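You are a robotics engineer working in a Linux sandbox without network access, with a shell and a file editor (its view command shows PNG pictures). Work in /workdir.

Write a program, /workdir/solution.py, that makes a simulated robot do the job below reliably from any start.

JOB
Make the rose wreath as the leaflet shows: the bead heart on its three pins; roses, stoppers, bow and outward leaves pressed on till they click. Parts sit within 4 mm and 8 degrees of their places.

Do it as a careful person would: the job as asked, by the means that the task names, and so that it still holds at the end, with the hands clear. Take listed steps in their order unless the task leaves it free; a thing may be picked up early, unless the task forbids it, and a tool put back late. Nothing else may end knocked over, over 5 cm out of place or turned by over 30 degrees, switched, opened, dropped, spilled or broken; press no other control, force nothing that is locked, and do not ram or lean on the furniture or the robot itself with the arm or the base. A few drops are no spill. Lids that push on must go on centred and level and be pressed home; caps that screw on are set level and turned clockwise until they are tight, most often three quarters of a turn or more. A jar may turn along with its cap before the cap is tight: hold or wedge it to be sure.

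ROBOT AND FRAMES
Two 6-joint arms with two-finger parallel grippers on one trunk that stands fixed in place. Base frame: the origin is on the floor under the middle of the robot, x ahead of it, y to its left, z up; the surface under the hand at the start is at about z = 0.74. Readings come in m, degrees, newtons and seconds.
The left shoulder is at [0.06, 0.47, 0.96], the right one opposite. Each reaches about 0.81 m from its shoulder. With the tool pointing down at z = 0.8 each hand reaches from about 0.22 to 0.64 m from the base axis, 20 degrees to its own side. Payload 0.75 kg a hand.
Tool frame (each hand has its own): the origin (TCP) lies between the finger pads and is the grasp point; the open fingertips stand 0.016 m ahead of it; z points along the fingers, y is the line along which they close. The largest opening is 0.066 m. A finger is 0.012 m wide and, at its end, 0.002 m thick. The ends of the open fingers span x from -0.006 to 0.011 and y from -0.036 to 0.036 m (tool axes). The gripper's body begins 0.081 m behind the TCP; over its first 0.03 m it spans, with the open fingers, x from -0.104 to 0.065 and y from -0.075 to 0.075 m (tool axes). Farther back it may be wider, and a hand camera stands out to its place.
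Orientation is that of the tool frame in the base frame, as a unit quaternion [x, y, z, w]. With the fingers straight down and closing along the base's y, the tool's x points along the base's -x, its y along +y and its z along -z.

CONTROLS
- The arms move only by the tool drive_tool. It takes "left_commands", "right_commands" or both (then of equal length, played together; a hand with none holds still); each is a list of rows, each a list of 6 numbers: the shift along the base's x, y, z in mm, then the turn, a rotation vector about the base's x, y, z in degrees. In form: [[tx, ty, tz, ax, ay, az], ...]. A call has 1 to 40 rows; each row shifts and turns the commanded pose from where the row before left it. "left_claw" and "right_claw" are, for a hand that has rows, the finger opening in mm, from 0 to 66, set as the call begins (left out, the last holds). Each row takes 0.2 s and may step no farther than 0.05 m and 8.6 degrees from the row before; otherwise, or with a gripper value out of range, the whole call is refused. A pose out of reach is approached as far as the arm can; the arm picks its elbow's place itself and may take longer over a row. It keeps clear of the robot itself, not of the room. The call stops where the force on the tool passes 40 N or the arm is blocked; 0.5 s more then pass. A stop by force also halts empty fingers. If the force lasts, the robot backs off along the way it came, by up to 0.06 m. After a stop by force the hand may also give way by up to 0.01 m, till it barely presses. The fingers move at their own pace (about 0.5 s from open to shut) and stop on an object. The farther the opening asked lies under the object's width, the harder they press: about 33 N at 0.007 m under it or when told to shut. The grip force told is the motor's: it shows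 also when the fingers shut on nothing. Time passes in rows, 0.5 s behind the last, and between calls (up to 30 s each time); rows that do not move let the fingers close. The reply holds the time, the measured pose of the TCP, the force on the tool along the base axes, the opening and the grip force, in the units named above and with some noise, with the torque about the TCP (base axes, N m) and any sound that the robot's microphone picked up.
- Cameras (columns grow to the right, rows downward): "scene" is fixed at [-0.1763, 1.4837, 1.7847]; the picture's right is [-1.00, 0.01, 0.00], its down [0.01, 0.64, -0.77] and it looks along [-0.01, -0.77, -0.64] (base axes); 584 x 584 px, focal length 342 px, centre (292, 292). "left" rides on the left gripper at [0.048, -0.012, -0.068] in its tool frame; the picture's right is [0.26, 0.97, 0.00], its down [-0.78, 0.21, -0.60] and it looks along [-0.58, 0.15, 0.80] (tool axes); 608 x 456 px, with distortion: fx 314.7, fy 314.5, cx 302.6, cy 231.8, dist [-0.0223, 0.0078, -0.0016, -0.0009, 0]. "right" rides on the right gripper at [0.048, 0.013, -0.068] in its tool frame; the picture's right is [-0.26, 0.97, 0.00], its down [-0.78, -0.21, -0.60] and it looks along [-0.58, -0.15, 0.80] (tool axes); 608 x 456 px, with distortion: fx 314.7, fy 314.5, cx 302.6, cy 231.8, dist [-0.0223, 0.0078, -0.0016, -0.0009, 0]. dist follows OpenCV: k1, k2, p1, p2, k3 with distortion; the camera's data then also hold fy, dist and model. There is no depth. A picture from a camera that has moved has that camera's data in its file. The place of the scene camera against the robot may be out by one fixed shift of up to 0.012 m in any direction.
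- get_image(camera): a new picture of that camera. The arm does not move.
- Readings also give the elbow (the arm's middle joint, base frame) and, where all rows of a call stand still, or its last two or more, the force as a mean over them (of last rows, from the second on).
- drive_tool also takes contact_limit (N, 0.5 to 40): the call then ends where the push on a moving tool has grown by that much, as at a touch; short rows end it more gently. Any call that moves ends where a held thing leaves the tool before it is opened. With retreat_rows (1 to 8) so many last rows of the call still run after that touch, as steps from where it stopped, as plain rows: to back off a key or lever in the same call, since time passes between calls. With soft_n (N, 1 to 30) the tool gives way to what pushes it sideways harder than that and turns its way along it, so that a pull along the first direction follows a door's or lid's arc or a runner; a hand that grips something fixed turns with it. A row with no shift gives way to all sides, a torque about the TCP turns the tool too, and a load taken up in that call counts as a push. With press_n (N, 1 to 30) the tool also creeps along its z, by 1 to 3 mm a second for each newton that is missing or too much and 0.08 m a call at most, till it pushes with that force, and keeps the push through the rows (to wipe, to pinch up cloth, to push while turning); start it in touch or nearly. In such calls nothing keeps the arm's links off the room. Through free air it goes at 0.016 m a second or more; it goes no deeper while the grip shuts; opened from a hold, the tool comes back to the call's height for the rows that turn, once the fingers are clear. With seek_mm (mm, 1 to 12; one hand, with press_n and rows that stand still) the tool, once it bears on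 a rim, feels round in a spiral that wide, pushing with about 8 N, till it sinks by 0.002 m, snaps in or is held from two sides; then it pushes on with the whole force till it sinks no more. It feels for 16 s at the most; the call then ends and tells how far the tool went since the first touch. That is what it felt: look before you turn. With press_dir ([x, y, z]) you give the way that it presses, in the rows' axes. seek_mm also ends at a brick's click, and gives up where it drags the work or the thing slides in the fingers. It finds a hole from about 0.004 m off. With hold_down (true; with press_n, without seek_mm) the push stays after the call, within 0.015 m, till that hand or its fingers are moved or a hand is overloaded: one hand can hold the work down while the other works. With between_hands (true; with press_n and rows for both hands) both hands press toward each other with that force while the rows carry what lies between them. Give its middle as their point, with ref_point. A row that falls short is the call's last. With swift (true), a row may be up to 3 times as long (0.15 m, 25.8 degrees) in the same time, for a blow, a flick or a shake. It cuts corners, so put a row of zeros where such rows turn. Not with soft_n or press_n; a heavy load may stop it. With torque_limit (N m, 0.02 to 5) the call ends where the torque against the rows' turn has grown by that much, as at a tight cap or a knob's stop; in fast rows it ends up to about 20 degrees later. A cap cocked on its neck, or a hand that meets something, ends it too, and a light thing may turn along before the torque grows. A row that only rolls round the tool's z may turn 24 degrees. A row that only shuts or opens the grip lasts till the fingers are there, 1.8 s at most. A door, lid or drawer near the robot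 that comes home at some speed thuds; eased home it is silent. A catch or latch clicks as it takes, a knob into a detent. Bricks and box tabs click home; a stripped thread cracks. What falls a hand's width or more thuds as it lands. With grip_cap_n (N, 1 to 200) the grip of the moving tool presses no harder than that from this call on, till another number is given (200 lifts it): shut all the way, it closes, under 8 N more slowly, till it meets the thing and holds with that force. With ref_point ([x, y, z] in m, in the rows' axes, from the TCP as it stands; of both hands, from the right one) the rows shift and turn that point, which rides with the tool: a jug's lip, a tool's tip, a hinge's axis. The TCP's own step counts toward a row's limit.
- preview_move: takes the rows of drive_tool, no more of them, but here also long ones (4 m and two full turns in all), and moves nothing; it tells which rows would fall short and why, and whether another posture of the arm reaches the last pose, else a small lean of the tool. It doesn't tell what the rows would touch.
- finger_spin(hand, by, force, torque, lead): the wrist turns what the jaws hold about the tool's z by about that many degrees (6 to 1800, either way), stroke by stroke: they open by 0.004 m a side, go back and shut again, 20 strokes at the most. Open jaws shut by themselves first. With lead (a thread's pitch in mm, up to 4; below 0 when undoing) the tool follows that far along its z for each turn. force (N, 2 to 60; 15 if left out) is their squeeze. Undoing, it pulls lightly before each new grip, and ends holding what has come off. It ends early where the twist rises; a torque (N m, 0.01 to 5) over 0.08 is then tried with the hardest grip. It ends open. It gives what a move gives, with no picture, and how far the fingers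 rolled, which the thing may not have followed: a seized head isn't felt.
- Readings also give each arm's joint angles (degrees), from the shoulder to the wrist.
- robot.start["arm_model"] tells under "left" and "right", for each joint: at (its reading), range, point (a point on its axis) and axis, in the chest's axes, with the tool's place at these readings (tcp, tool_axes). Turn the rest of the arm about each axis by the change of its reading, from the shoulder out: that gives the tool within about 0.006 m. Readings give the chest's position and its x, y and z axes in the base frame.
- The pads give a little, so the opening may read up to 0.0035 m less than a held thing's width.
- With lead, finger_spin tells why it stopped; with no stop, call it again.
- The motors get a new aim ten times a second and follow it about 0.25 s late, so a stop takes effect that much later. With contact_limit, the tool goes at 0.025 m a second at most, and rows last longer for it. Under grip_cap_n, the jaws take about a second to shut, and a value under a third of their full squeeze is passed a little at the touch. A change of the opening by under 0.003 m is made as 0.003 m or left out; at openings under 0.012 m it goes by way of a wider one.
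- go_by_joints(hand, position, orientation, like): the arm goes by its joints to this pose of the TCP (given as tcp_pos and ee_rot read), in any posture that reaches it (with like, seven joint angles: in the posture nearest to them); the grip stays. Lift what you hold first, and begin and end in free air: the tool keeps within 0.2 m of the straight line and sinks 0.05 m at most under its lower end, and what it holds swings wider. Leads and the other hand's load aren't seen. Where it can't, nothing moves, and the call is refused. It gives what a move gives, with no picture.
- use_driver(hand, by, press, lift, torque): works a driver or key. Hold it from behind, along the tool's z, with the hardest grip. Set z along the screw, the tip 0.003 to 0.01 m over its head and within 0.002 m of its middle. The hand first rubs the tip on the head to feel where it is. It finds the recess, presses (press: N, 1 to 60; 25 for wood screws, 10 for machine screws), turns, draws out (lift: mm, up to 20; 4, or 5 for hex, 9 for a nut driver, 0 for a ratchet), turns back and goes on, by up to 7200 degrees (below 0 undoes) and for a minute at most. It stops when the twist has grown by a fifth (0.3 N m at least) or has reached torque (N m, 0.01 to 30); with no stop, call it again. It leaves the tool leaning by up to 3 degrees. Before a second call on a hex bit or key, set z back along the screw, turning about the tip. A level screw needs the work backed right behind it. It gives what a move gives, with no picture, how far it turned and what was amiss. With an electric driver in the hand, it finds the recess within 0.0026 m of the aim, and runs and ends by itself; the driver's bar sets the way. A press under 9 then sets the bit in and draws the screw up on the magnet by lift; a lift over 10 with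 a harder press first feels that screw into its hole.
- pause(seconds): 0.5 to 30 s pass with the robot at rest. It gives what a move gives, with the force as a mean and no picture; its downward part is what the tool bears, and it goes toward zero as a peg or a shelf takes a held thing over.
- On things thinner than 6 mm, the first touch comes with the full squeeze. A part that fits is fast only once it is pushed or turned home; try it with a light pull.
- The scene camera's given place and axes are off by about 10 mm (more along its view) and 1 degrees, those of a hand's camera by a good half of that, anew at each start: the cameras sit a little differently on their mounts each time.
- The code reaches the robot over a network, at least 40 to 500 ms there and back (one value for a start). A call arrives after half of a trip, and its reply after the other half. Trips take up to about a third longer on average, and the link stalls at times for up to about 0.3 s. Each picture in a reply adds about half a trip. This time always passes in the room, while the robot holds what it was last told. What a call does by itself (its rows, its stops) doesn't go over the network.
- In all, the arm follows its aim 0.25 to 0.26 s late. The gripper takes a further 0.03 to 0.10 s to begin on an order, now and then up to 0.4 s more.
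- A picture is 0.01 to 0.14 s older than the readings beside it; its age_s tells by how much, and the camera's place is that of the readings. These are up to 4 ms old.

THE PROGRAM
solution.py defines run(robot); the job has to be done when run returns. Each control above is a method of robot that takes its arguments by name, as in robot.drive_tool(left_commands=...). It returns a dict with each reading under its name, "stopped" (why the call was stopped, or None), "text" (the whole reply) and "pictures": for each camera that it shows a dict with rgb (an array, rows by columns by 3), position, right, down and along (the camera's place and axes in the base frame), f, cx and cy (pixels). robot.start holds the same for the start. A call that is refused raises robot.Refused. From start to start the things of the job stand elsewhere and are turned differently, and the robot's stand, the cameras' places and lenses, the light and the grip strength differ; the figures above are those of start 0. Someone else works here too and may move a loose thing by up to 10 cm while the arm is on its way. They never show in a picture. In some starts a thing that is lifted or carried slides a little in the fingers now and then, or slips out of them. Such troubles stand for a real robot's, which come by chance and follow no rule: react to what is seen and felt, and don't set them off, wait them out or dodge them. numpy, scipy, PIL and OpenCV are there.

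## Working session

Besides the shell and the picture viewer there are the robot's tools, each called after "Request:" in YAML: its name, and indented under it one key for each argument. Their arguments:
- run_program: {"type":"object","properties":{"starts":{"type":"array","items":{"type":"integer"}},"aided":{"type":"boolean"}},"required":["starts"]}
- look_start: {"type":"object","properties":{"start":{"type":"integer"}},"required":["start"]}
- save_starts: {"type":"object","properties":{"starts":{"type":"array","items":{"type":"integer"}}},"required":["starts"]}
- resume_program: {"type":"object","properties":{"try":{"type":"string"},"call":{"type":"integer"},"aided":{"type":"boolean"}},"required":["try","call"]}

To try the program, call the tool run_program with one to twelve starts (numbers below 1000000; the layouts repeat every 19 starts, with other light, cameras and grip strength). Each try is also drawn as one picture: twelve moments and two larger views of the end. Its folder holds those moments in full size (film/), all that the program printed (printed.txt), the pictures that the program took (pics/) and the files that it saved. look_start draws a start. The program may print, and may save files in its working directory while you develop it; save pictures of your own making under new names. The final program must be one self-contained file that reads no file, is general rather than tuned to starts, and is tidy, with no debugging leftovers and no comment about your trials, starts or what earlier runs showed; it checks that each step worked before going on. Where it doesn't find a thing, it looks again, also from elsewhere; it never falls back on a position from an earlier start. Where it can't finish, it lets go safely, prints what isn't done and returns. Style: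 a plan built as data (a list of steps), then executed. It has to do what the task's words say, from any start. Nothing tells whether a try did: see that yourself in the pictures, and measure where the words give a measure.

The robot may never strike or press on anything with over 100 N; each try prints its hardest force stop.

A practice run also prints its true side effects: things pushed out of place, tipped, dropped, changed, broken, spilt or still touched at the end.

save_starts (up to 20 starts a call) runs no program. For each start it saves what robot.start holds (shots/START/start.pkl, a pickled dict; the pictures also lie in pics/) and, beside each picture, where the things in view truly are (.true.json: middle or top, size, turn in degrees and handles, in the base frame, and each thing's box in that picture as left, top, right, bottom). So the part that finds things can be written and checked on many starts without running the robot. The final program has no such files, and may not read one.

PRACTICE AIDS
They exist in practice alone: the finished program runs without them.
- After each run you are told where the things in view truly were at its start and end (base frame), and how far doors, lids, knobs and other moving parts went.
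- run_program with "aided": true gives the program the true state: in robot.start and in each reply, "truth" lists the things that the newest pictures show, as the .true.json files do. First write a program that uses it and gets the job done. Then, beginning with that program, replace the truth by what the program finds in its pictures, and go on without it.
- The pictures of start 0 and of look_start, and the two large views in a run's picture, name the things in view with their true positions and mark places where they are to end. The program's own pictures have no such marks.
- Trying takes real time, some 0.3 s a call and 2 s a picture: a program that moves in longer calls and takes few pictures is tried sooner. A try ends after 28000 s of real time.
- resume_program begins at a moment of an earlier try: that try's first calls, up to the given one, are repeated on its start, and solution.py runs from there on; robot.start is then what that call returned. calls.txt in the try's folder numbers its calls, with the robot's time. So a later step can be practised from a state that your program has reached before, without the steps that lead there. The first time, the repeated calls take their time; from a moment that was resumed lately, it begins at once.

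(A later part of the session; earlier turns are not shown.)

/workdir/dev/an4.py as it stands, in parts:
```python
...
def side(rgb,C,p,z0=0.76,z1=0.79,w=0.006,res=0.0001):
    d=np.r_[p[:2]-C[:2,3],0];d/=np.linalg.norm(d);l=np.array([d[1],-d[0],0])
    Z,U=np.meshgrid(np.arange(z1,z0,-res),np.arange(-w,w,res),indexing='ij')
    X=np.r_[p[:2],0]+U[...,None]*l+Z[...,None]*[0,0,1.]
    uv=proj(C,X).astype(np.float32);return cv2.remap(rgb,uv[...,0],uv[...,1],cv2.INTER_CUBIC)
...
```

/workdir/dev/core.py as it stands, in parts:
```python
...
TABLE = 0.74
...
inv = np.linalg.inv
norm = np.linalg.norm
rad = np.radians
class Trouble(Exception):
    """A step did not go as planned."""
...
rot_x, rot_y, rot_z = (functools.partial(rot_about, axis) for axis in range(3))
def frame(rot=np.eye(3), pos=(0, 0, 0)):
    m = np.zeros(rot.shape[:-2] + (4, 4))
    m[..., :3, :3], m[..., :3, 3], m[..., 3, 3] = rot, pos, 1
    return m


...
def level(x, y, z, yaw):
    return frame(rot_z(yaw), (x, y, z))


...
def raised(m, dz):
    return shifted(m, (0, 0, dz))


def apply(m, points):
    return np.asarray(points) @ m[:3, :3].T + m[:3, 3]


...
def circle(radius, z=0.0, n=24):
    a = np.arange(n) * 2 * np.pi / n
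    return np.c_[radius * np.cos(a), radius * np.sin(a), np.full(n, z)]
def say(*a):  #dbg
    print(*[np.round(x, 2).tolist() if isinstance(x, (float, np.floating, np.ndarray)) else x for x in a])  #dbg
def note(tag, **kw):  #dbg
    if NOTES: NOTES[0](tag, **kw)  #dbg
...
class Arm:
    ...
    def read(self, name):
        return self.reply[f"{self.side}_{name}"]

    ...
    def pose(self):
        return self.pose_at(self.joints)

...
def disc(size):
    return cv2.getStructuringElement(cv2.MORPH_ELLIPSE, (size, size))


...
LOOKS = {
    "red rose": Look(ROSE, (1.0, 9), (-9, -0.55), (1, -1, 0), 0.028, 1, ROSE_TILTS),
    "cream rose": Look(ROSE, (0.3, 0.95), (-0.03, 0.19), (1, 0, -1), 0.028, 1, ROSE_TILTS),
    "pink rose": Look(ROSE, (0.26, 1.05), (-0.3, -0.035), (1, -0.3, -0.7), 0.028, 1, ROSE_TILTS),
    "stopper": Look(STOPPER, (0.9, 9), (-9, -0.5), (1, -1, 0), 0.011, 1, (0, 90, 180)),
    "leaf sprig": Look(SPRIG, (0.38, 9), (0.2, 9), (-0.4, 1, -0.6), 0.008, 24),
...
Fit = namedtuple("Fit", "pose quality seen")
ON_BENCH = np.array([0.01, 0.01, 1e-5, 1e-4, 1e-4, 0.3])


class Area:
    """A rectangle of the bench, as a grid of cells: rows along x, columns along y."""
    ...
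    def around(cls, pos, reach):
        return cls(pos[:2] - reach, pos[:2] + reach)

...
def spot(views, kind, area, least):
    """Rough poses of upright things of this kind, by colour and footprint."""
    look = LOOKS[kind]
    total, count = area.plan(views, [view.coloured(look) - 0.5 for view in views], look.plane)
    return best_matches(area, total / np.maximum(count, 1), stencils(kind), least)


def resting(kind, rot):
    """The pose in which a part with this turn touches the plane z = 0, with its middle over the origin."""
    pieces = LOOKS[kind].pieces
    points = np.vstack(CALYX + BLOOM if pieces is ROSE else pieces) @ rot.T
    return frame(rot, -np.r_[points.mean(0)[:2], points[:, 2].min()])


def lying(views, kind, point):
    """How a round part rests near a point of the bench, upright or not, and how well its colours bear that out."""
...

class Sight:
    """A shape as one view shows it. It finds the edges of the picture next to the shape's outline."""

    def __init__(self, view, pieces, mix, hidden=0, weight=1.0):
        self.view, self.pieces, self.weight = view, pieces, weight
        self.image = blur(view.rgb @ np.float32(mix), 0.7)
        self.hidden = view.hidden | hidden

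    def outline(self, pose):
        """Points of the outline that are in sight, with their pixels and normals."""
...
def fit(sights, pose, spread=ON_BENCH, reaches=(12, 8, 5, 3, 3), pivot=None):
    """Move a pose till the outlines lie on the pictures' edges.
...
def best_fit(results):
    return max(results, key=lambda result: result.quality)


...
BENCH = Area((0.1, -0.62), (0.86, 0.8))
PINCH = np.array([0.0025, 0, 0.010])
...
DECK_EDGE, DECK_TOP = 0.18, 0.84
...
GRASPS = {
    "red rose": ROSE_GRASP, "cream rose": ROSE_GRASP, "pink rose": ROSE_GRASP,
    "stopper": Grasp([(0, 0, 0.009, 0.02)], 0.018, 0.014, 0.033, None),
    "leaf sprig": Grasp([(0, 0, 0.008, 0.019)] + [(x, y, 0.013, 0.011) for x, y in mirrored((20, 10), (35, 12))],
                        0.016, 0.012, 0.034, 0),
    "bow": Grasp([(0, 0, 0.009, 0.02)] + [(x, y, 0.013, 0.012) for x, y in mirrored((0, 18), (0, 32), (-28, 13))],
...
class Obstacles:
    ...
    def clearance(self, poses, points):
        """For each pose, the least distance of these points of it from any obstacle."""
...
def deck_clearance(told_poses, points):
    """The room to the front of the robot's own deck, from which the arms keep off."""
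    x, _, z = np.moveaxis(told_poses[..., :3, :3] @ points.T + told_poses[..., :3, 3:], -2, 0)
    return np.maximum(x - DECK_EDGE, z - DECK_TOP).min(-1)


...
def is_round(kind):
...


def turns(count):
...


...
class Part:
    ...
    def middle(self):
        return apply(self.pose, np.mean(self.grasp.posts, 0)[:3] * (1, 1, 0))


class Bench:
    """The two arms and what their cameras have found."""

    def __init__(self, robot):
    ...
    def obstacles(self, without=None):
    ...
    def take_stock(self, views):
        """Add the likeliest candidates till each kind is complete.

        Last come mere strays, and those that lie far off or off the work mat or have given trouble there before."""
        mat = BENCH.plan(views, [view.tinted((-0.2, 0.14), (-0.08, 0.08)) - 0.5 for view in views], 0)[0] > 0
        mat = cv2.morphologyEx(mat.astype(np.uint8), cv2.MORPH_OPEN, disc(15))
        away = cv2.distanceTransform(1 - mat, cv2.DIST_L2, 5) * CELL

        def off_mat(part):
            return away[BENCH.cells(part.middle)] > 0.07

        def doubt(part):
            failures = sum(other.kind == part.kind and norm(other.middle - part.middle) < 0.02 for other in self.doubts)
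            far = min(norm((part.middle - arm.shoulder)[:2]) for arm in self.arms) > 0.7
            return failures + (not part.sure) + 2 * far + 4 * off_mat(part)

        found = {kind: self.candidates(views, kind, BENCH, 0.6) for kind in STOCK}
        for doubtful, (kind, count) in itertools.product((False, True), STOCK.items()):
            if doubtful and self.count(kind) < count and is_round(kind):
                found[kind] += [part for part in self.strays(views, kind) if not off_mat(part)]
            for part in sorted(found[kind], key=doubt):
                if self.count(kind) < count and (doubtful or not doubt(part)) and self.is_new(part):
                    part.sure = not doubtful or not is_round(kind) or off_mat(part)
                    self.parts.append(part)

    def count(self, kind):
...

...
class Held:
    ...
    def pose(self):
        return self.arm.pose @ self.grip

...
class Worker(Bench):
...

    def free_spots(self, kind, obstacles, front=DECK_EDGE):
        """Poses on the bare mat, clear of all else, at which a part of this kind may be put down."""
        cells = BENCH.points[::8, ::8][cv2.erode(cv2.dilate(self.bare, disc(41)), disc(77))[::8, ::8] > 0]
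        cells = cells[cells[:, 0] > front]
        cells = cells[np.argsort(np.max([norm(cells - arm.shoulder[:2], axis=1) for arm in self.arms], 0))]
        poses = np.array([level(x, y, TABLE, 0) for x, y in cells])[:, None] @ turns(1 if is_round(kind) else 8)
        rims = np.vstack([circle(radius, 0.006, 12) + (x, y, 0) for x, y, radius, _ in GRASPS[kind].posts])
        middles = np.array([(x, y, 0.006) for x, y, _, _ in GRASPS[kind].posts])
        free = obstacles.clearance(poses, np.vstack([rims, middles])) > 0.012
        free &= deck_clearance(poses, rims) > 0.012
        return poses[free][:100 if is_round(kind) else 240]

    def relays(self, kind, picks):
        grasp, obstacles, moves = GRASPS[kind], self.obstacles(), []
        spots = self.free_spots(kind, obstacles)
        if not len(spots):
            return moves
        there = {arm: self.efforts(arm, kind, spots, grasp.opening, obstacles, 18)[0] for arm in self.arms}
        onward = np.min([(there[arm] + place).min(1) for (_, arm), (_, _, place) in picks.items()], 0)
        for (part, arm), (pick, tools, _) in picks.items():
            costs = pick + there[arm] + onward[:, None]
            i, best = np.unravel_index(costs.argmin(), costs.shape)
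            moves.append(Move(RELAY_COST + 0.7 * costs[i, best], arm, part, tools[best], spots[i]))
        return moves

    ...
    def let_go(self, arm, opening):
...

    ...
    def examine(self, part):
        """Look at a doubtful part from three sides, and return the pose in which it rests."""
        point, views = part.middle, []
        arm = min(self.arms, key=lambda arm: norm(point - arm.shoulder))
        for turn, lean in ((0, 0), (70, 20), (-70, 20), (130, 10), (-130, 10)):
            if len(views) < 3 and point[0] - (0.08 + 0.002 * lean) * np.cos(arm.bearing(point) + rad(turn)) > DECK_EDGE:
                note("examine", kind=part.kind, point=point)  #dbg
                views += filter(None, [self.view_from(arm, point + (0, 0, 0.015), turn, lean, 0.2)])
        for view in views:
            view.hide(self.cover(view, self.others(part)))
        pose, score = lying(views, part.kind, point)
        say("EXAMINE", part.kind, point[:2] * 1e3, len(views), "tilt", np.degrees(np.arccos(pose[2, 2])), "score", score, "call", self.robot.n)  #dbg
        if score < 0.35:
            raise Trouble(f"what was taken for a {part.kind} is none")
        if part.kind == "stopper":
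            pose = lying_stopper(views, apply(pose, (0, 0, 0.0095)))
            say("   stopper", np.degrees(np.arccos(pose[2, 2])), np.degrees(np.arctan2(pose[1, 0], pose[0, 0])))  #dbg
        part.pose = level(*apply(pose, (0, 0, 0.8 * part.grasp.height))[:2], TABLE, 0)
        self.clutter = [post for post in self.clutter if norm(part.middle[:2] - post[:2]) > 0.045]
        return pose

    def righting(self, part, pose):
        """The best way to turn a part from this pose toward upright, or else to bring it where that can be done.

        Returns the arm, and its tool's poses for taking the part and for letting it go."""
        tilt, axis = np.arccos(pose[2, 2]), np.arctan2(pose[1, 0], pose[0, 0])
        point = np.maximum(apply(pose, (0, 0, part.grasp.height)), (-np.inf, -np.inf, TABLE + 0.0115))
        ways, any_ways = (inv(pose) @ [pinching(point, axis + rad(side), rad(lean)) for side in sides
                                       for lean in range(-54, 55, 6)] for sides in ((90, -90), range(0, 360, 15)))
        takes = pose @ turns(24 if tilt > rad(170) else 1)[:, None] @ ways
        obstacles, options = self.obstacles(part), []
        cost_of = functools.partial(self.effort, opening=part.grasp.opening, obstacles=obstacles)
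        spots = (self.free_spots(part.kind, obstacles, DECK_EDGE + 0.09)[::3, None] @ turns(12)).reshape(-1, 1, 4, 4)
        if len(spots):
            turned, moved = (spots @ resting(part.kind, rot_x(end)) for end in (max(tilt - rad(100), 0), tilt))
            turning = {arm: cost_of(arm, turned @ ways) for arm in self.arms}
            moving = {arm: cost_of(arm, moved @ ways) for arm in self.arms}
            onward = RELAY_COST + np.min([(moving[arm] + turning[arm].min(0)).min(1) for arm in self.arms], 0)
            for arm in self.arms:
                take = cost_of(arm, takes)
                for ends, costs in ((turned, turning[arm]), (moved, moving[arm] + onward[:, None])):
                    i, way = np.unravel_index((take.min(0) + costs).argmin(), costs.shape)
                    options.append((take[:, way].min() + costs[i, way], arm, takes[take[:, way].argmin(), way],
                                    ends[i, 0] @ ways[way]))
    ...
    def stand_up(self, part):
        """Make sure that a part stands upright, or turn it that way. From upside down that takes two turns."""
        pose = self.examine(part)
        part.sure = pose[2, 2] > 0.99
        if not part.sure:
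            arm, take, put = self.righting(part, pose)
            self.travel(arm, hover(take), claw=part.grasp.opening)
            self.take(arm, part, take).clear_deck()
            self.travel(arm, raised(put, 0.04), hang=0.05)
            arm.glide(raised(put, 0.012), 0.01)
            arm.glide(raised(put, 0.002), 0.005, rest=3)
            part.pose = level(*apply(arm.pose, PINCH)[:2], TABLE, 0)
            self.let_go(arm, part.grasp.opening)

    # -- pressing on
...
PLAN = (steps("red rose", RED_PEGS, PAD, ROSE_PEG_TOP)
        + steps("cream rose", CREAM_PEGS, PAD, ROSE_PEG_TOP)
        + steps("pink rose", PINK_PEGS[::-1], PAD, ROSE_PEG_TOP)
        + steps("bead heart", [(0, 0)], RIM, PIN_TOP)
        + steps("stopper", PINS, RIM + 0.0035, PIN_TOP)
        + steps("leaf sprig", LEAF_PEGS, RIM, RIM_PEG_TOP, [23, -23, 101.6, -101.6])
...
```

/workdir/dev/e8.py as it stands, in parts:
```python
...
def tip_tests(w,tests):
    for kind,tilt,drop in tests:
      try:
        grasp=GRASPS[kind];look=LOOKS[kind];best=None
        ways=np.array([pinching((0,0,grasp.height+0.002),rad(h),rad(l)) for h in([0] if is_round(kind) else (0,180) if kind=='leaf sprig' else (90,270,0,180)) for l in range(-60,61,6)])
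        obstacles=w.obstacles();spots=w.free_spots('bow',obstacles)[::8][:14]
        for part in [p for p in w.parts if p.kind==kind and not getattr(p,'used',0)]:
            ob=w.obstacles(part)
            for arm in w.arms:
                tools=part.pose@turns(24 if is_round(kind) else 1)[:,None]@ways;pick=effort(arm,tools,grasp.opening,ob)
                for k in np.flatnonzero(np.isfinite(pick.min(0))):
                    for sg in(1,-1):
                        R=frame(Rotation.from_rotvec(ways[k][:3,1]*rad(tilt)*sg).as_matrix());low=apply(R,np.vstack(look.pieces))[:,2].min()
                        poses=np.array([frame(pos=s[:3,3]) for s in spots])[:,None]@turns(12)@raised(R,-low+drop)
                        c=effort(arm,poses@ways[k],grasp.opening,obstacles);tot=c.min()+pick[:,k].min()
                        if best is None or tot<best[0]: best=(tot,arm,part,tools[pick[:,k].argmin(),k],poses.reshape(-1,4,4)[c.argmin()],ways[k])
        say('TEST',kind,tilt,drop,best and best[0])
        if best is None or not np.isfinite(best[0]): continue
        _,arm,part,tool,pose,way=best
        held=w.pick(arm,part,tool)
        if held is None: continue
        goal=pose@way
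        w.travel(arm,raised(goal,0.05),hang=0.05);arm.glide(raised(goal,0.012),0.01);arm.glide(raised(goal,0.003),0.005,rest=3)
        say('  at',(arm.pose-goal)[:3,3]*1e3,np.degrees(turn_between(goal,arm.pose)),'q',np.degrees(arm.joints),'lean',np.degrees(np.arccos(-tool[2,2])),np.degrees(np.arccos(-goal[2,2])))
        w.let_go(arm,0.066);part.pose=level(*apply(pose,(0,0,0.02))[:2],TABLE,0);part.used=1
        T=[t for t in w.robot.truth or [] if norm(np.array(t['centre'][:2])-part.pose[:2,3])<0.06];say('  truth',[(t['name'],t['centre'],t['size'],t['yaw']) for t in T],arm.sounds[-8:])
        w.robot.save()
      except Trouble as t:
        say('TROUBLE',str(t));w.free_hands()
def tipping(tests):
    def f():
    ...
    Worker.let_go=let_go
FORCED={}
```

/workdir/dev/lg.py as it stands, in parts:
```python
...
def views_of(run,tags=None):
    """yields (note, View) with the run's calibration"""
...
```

View /workdir/view/a.png

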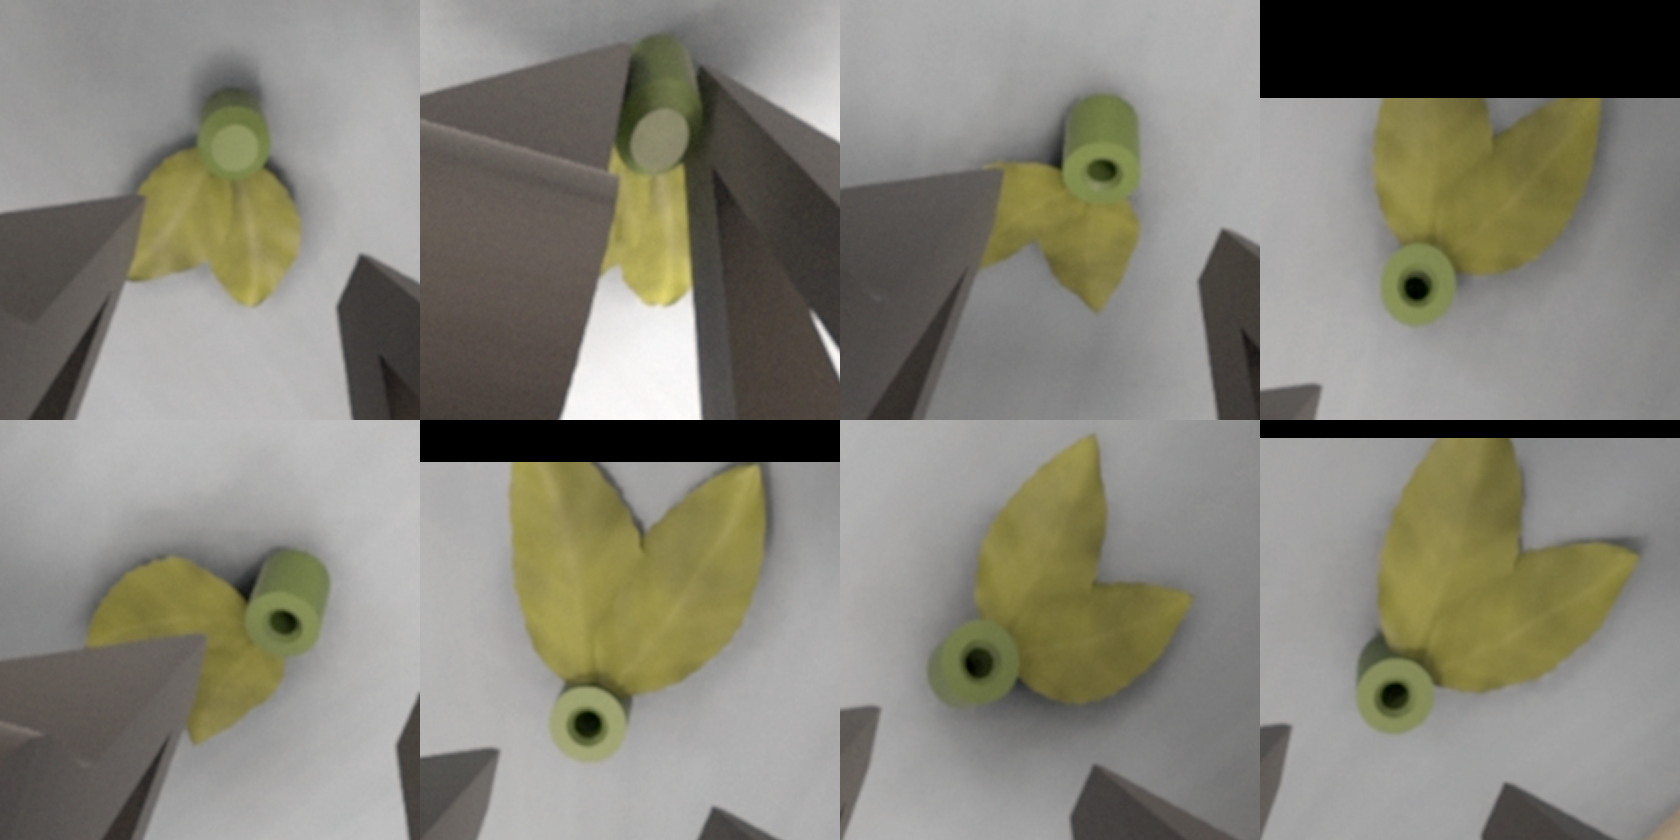

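```bash
cd /workdir; cp -r src /tmp/src_033; python3 - <<'E'
import sys;sys.path.insert(0,'/tmp');from ed import *
sub('src/f_find.py','''class Sight:
''','''def lying_flat(views, kind, point):
    """How a sprig or the bow rests near a point, face up or face down, and how well its outline bears that out."""
    look, results = LOOKS[kind], [Fit(None, 0, 0)]
    sights, reaches = [Sight(view, look.pieces, look.mix) for view in views], (16, 12, 8, 5, 3, 3)
    for _, rough in spot(views, kind, Area.around(point, 0.09), 0.3)[:1]:
        results.append(fit(sights, rough, ON_BENCH, reaches))
        for yaw, pitch in itertools.product(rad([0, -12, 12]), rad([-18, 0, 18])):
            rot = rot_z(yaw) @ rot_y(pitch) @ rot_x(np.pi)
            results.append(fit(sights, raised(rough @ frame(rot), resting(kind, rot)[2, 3]), ANY_WAY, reaches))
    say("   flat", [round(result.quality, 2) for result in results])  #dbg
    return best_fit(results)[:2]


class Sight:
''')
sub('src/f_find.py','''ON_BENCH = np.array([0.01, 0.01, 1e-5, 1e-4, 1e-4, 0.3])
''','''ON_BENCH = np.array([0.01, 0.01, 1e-5, 1e-4, 1e-4, 0.3])
ANY_WAY = np.array([0.01, 0.01, 0.003, 0.2, 0.2, 0.3])
''')
sub('src/h_bench.py','''            if doubtful and self.count(kind) < count and is_round(kind):''','''            if doubtful and self.count(kind) < count and kind != "bead heart":''')
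sub('src/h_bench.py','''part.sure = not doubtful or not is_round(kind) or off_mat(part)''','''part.sure = not doubtful or kind == "bead heart" or off_mat(part)''')
p='src/j_job.py'
s=open(p).read()
a=s.index('    def free_spots(');b=s.index('    def relays(')
s=s[:a]+'''    def free_spots(self, posts, obstacles, front=DECK_EDGE):
        """Poses on the bare mat, clear of all else, at which a part with this bulk may be put down."""
        cells = BENCH.points[::8, ::8][cv2.erode(cv2.dilate(self.bare, disc(41)), disc(77))[::8, ::8] > 0]
        cells = cells[cells[:, 0] > front]
        cells = cells[np.argsort(np.max([norm(cells - arm.shoulder[:2], axis=1) for arm in self.arms], 0))]
        poses = np.array([level(x, y, TABLE, 0) for x, y in cells])[:, None] @ turns(1 if len(posts) == 1 else 8)
        rings = np.vstack([circle(r, 0.006, 12) + (x, y, 0) for x, y, radius, _ in posts for r in (radius / 3, radius)])
        free = (obstacles.clearance(poses, rings) > 0.012) & (deck_clearance(poses, rings) > 0.012)
        return poses[free][:100 if len(posts) == 1 else 240]

'''+s[b:]
open(p,'w').write(s)
sub(p,'spots = self.free_spots(kind, obstacles)','spots = self.free_spots(grasp.posts, obstacles)')
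sub(p,'''        pose, score = lying(views, part.kind, point)
        say("EXAMINE", part.kind, point[:2] * 1e3, len(views), "tilt", np.degrees(np.arccos(pose[2, 2])), "score", score, "call", self.robot.n)  #dbg
        if score < 0.35:
            raise Trouble(f"what was taken for a {part.kind} is none")
''','''        pose, score = (lying if is_round(part.kind) else lying_flat)(views, part.kind, point)
        say("EXAMINE", part.kind, point[:2] * 1e3, len(views), "tilt", None if pose is None else np.degrees(np.arccos(pose[2, 2])), None if pose is None else np.degrees(np.arcsin(pose[2, :2])), "score", score, "call", self.robot.n)  #dbg
        if score < 0.35:
            raise Trouble(f"what was taken for a {part.kind} is none")
''')
sub(p,'''        part.pose = level(*apply(pose, (0, 0, 0.8 * part.grasp.height))[:2], TABLE, 0)
''','''        part.lie_about(pose)
''')
sub('src/h_bench.py','''        return apply(self.pose, np.mean(self.grasp.posts, 0)[:3] * (1, 1, 0))
''','''        return apply(self.pose, np.mean(self.grasp.posts, 0)[:3] * (1, 1, 0))

    def lie_about(self, pose):
        """Take the upright pose that covers much the same part of the bench as this one."""
        self.pose = level(*apply(pose, (0, 0, 0.8 * self.grasp.height))[:2], TABLE, np.arctan2(*pose[1::-1, 0]))
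''')
sub(p,'''        tilt, axis = np.arccos(pose[2, 2]), np.arctan2(pose[1, 0], pose[0, 0])
''','''        hinge = pose[:3, 1 if part.kind == "leaf sprig" else 0]
        hinge = hinge if np.cross(hinge, pose[:3, 2])[2] <= 1e-6 else -hinge
        tilt, axis = np.arccos(pose[2, 2]), np.arctan2(hinge[1], hinge[0])
''')
sub(p,'''turns(24 if tilt > rad(170) else 1)''','''turns(24 if tilt > rad(170) and is_round(part.kind) else 1)''')
sub(p,'''        spots = (self.free_spots(part.kind, obstacles, DECK_EDGE + 0.09)[::3, None] @ turns(12)).reshape(-1, 1, 4, 4)
        if len(spots):
            turned, moved = (spots @ resting(part.kind, rot_x(end)) for end in (max(tilt - rad(100), 0), tilt))
''','''        bulk = part.grasp.posts if is_round(part.kind) else [(0, 0, 0.045, 0)]
        spots = (self.free_spots(bulk, obstacles, DECK_EDGE + 0.09)[::3, None] @ turns(12)).reshape(-1, 1, 4, 4)
        if len(spots):
            turned, moved = (spots @ resting(part.kind, rot_x(-turn) @ rot_z(-axis) @ pose[:3, :3])
                             for turn in (min(tilt, rad(100)), 0))
''')
sub(p,'''or turn it that way. From upside down that takes two turns."""''','''or turn it so far that way that it topples upright or onto its side."""''')
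sub(p,'''            part.pose = level(*apply(arm.pose, PINCH)[:2], TABLE, 0)
            self.let_go(arm, part.grasp.opening)
''','''            part.lie_about(arm.pose @ inv(take) @ pose)
            self.let_go(arm, part.grasp.opening)
''')
e='dev/e8.py'
sub(e,"w.free_spots('bow',obstacles)","w.free_spots(GRASPS['bow'].posts,obstacles,0.3)")
sub(e,"else (90,270,0,180))","else (90,270))")
sub(e,"                        poses=np.array([frame","                        if kind=='leaf sprig' and R[2,0]>0: continue\n                        poses=np.array([frame")
sub(e,"FORCED={}","""def flats(tests,first):
    def f():
        tipping(tests)();PLAN[:]=PLAN[first:]
    return f
L,B='leaf sprig','bow'
FORCED={2001:flats([(L,104,0.002),(L,104,0.002),(B,104,0.002)],15),2002:flats([(L,104,0.002),(L,104,0.05),(B,104,0.002)],15),
 2003:flats([(L,104,0.002),(L,70,0.09),(B,100,0.08)],15),2004:flats([(L,104,0.002),(L,104,0.09),(B,104,0.03)],15)}""")
E
python3 - <<'E'
import sys;sys.path.insert(0,'/workdir/dev')
from core import *
for t in(62,98,136,180):
    p=rot_z(0.7)@rot_x(rad(t));print(t,np.cross(p[:,0],p[:,2])[2])
E
python3 dev/build.py dev/rec.py dev/e8.py; cat > /tmp/flat.py <<'E'
import sys;sys.path.insert(0,'/workdir/dev')
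from lg import *
V,arms,form=views_of('033_start93',('hover',))
V=[v for v in V if v.note['kind']=='leaf sprig' and norm(v.note['pose'][:2,3]-(0.545,0.402))<0.02]
import time
for k in (0,3,6,9):
    t=time.time();vs=V[k:k+3];pose,q=lying_flat(vs,'leaf sprig',np.array([0.545,0.42,0.74]));print(q,pose[:3,3],np.degrees(np.arccos(pose[2,2])),np.degrees(np.arcsin(pose[2,:2])),time.time()-t)
E
python3 /tmp/flat.py | sed 's/np.float64//g'
```

```text
62 -0.882947592858927
98 -0.9902680687415704
136 -0.6946583704589971
180 -1.2246467991473532e-16
   flat [0, (0.42), (0.9), (0.9), (0.9), (0.9), (0.9), (0.9), (0.9), (0.9), (0.9)]
0.9036326977942276 [0.5375 0.4068 0.7601] 160.4638552320654 [-19.0695   4.0878] 0.21041107177734375
   flat [0, (0.43), (0.94), (0.94), (0.94), (0.91), (0.94), (0.94), (0.94), (0.94), (0.94)]
0.937315858252577 [0.5373 0.4068 0.7592] 161.33186400076303 [-18.0908   4.4536] 0.21203851699829102
   flat [0, (0.33), (0.85), (0.88), (0.88), (0.35), (0.81), (0.88), (0.86), (0.88), (0.88)]
0.8806974596052293 [0.5373 0.4066 0.7603] 160.71797967584482 [-18.6945   4.556 ] 0.2276318073272705
   flat [0, (0.33), (0.71), (0.86), (0.86), (0.33), (0.86), (0.86), (0.56), (0.86), (0.86)]
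0.8614743648916766 [0.5375 0.4061 0.7595] 161.86801938068658 [-17.6905   3.8505] 0.22029900550842285
```

Request:
run_program:
  starts: [2001,2002,2003,2004]

```text
start 2001: the program ran to its end; ended at 1657 s after 913 calls; force stops 0; side effects: none; picture: runs/034_start2001/film.png
truly, at the start (base frame, m): pegged heart form middle [0.392, 0.07, 0.762], turned -90.0 degrees; leaf sprig middle [0.251, 0.328, 0.75], turned -87.0 degrees; leaf sprig middle [0.294, 0.219, 0.75], turned -63.0 degrees; leaf sprig middle [0.548, 0.531, 0.75], turned -16.0 degrees; leaf sprig middle [0.598, 0.251, 0.75], turned 164.0 degrees; eyelet bead heart middle [0.37, 0.408, 0.747], turned -90.0 degrees; cream silk rose middle [0.345, -0.26, 0.76], turned 1.0 degrees; cream silk rose middle [0.482, -0.231, 0.76], turned 5.0 degrees; cream silk rose middle [0.565, -0.254, 0.76], turned -30.0 degrees; pink silk rose middle [0.268, -0.235, 0.76], turned 45.0 degrees; pink silk rose middle [0.399, -0.35, 0.76], turned 106.0 degrees; red silk rose middle [0.307, -0.324, 0.76], turned 176.0 degrees; red silk rose middle [0.594, -0.166, 0.76], turned 5.0 degrees; pink silk rose middle [0.308, -0.152, 0.76], turned -91.0 degrees; pink silk rose middle [0.646, -0.324, 0.76], turned 62.0 degrees; pink silk rose middle [0.397, -0.172, 0.76], turned -59.0 degrees
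truly, at the end (base frame, m): pegged heart form middle [0.39, 0.067, 0.762], turned -89.0 degrees; leaf sprig middle [0.542, -0.034, 0.774], turned -111.0 degrees; leaf sprig middle [0.537, 0.177, 0.774], turned -66.0 degrees; leaf sprig middle [0.551, -0.065, 0.745], turned 21.0 degrees; leaf sprig middle [0.411, 0.237, 0.774], turned 13.0 degrees; eyelet bead heart middle [0.37, 0.408, 0.747], turned -90.0 degrees; cream silk rose middle [0.345, -0.26, 0.76], turned 1.0 degrees; cream silk rose middle [0.482, -0.231, 0.76], turned 5.0 degrees; cream silk rose middle [0.565, -0.254, 0.76], turned -30.0 degrees; pink silk rose middle [0.268, -0.235, 0.76], turned 45.0 degrees; pink silk rose middle [0.399, -0.35, 0.76], turned 106.0 degrees; red silk rose middle [0.307, -0.324, 0.76], turned 176.0 degrees; red silk rose middle [0.594, -0.166, 0.76], turned 5.0 degrees; pink silk rose middle [0.308, -0.152, 0.76], turned -91.0 degrees; pink silk rose middle [0.646, -0.324, 0.76], turned 62.0 degrees; pink silk rose middle [0.397, -0.173, 0.76], turned -64.0 degrees

start 2002: the program ran to its end; ended at 819 s after 421 calls; force stops 0; side effects: none; picture: runs/034_start2002/film.png
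truly, at the start (base frame, m): pegged heart form middle [0.392, 0.07, 0.762], turned -90.0 degrees; leaf sprig middle [0.27, 0.332, 0.75], turned -83.0 degrees; leaf sprig middle [0.267, 0.223, 0.75], turned -122.0 degrees; leaf sprig middle [0.608, 0.237, 0.75], turned 142.0 degrees; leaf sprig middle [0.559, 0.525, 0.75], turned 44.0 degrees; eyelet bead heart middle [0.361, 0.414, 0.747], turned -91.0 degrees; cream silk rose middle [0.346, -0.242, 0.76], turned -98.0 degrees; cream silk rose middle [0.566, -0.163, 0.76], turned -22.0 degrees; cream silk rose middle [0.379, -0.344, 0.76], turned 152.0 degrees; pink silk rose middle [0.25, -0.27, 0.76], turned 29.0 degrees; pink silk rose middle [0.62, -0.245, 0.76], turned -106.0 degrees; red silk rose middle [0.515, -0.329, 0.76], turned 97.0 degrees; red silk rose middle [0.458, -0.228, 0.76], turned 172.0 degrees; pink silk rose middle [0.297, -0.161, 0.76], turned -34.0 degrees; pink silk rose middle [0.538, -0.262, 0.76], turned -168.0 degrees; pink silk rose middle [0.23, -0.37, 0.76], turned 90.0 degrees
truly, at the end (base frame, m): pegged heart form middle [0.395, 0.08, 0.762], turned -90.0 degrees; leaf sprig middle [0.544, 0.188, 0.774], turned -66.0 degrees; leaf sprig middle [0.419, 0.249, 0.774], turned 13.0 degrees; leaf sprig middle [0.546, -0.023, 0.774], turned -113.0 degrees; leaf sprig middle [0.424, -0.09, 0.774], turned 169.0 degrees; eyelet bead heart middle [0.361, 0.414, 0.747], turned -91.0 degrees; cream silk rose middle [0.346, -0.242, 0.76], turned -98.0 degrees; cream silk rose middle [0.566, -0.163, 0.76], turned -22.0 degrees; cream silk rose middle [0.379, -0.344, 0.76], turned 152.0 degrees; pink silk rose middle [0.25, -0.27, 0.76], turned 29.0 degrees; pink silk rose middle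 [0.62, -0.245, 0.76], turned -106.0 degrees; red silk rose middle [0.515, -0.329, 0.76], turned 97.0 degrees; red silk rose middle [0.458, -0.228, 0.76], turned 172.0 degrees; pink silk rose middle [0.297, -0.161, 0.76], turned -34.0 degrees; pink silk rose middle [0.538, -0.262, 0.76], turned -168.0 degrees; pink silk rose middle [0.23, -0.37, 0.76], turned 90.0 degrees

start 2003: the program ran to its end; ended at 1768 s after 951 calls; force stops 0; side effects: none; picture: runs/034_start2003/film.png
truly, at the start (base frame, m): pegged heart form middle [0.392, 0.07, 0.762], turned -90.0 degrees; leaf sprig middle [0.248, 0.315, 0.75], turned -99.0 degrees; leaf sprig middle [0.284, 0.184, 0.75], turned -96.0 degrees; leaf sprig middle [0.53, 0.524, 0.75], turned 87.0 degrees; leaf sprig middle [0.541, 0.395, 0.75], turned 154.0 degrees; eyelet bead heart middle [0.359, 0.421, 0.747], turned -91.0 degrees; cream silk rose middle [0.359, -0.233, 0.76], turned 15.0 degrees; cream silk rose middle [0.489, -0.276, 0.76], turned -3.0 degrees; cream silk rose middle [0.349, -0.165, 0.76], turned -85.0 degrees; pink silk rose middle [0.596, -0.058, 0.76], turned -75.0 degrees; pink silk rose middle [0.285, -0.348, 0.76], turned -128.0 degrees; red silk rose middle [0.487, -0.183, 0.76], turned 65.0 degrees; red silk rose middle [0.596, -0.365, 0.76], turned -97.0 degrees; pink silk rose middle [0.555, -0.282, 0.76], turned -80.0 degrees; pink silk rose middle [0.603, -0.146, 0.76], turned -164.0 degrees; pink silk rose middle [0.357, -0.335, 0.76], turned 172.0 degrees
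truly, at the end (base frame, m): pegged heart form middle [0.361, 0.083, 0.762], turned -83.0 degrees; leaf sprig middle [0.364, 0.254, 0.774], turned 19.0 degrees; leaf sprig middle [0.495, 0.209, 0.774], turned -59.0 degrees; leaf sprig middle [0.411, -0.082, 0.774], turned 176.0 degrees; leaf sprig middle [0.524, 0.0, 0.774], turned -105.0 degrees; eyelet bead heart middle [0.359, 0.421, 0.747], turned -91.0 degrees; cream silk rose middle [0.358, -0.233, 0.76], turned 17.0 degrees; cream silk rose middle [0.489, -0.276, 0.76], turned -3.0 degrees; cream silk rose middle [0.348, -0.166, 0.76], turned -92.0 degrees; pink silk rose middle [0.596, -0.058, 0.76], turned -75.0 degrees; pink silk rose middle [0.285, -0.348, 0.76], turned -128.0 degrees; red silk rose middle [0.487, -0.183, 0.76], turned 65.0 degrees; red silk rose middle [0.596, -0.365, 0.76], turned -97.0 degrees; pink silk rose middle [0.555, -0.282, 0.76], turned -80.0 degrees; pink silk rose middle [0.603, -0.146, 0.76], turned -164.0 degrees; pink silk rose middle [0.357, -0.335, 0.76], turned 172.0 degrees

start 2004: the program ran to its end; ended at 1925 s after 928 calls; force stops 0; side effects: none; picture: runs/034_start2004/film.png
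truly, at the start (base frame, m): pegged heart form middle [0.392, 0.07, 0.762], turned -90.0 degrees; leaf sprig middle [0.297, 0.294, 0.75], turned -82.0 degrees; leaf sprig middle [0.27, 0.158, 0.75], turned -80.0 degrees; leaf sprig middle [0.603, 0.535, 0.75], turned 24.0 degrees; leaf sprig middle [0.565, 0.427, 0.75], turned -44.0 degrees; eyelet bead heart middle [0.357, 0.423, 0.747], turned -85.0 degrees; cream silk rose middle [0.342, -0.219, 0.76], turned -80.0 degrees; cream silk rose middle [0.269, -0.174, 0.76], turned 48.0 degrees; cream silk rose middle [0.542, -0.344, 0.76], turned -52.0 degrees; pink silk rose middle [0.378, -0.406, 0.76], turned 24.0 degrees; pink silk rose middle [0.637, -0.204, 0.76], turned -133.0 degrees; red silk rose middle [0.248, -0.382, 0.76], turned -45.0 degrees; red silk rose middle [0.555, -0.242, 0.76], turned 90.0 degrees; pink silk rose middle [0.364, -0.145, 0.76], turned -65.0 degrees; pink silk rose middle [0.591, -0.093, 0.76], turned -101.0 degrees; pink silk rose middle [0.339, -0.299, 0.76], turned 74.0 degrees
truly, at the end (base frame, m): pegged heart form middle [0.391, 0.073, 0.762], turned -89.0 degrees; leaf sprig middle [0.538, 0.182, 0.774], turned -66.0 degrees; leaf sprig middle [0.414, 0.242, 0.774], turned 12.0 degrees; leaf sprig middle [0.542, -0.03, 0.774], turned -115.0 degrees; leaf sprig middle [0.421, -0.097, 0.774], turned 171.0 degrees; eyelet bead heart middle [0.357, 0.423, 0.747], turned -85.0 degrees; cream silk rose middle [0.342, -0.219, 0.76], turned -80.0 degrees; cream silk rose middle [0.269, -0.174, 0.76], turned 48.0 degrees; cream silk rose middle [0.542, -0.344, 0.76], turned -52.0 degrees; pink silk rose middle [0.378, -0.406, 0.76], turned 24.0 degrees; pink silk rose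 middle [0.637, -0.204, 0.76], turned -133.0 degrees; red silk rose middle [0.248, -0.382, 0.76], turned -45.0 degrees; red silk rose middle [0.555, -0.242, 0.76], turned 90.0 degrees; pink silk rose middle [0.364, -0.145, 0.76], turned -65.0 degrees; pink silk rose middle [0.591, -0.093, 0.76], turned -101.0 degrees; pink silk rose middle [0.339, -0.299, 0.76], turned 74.0 degrees
```

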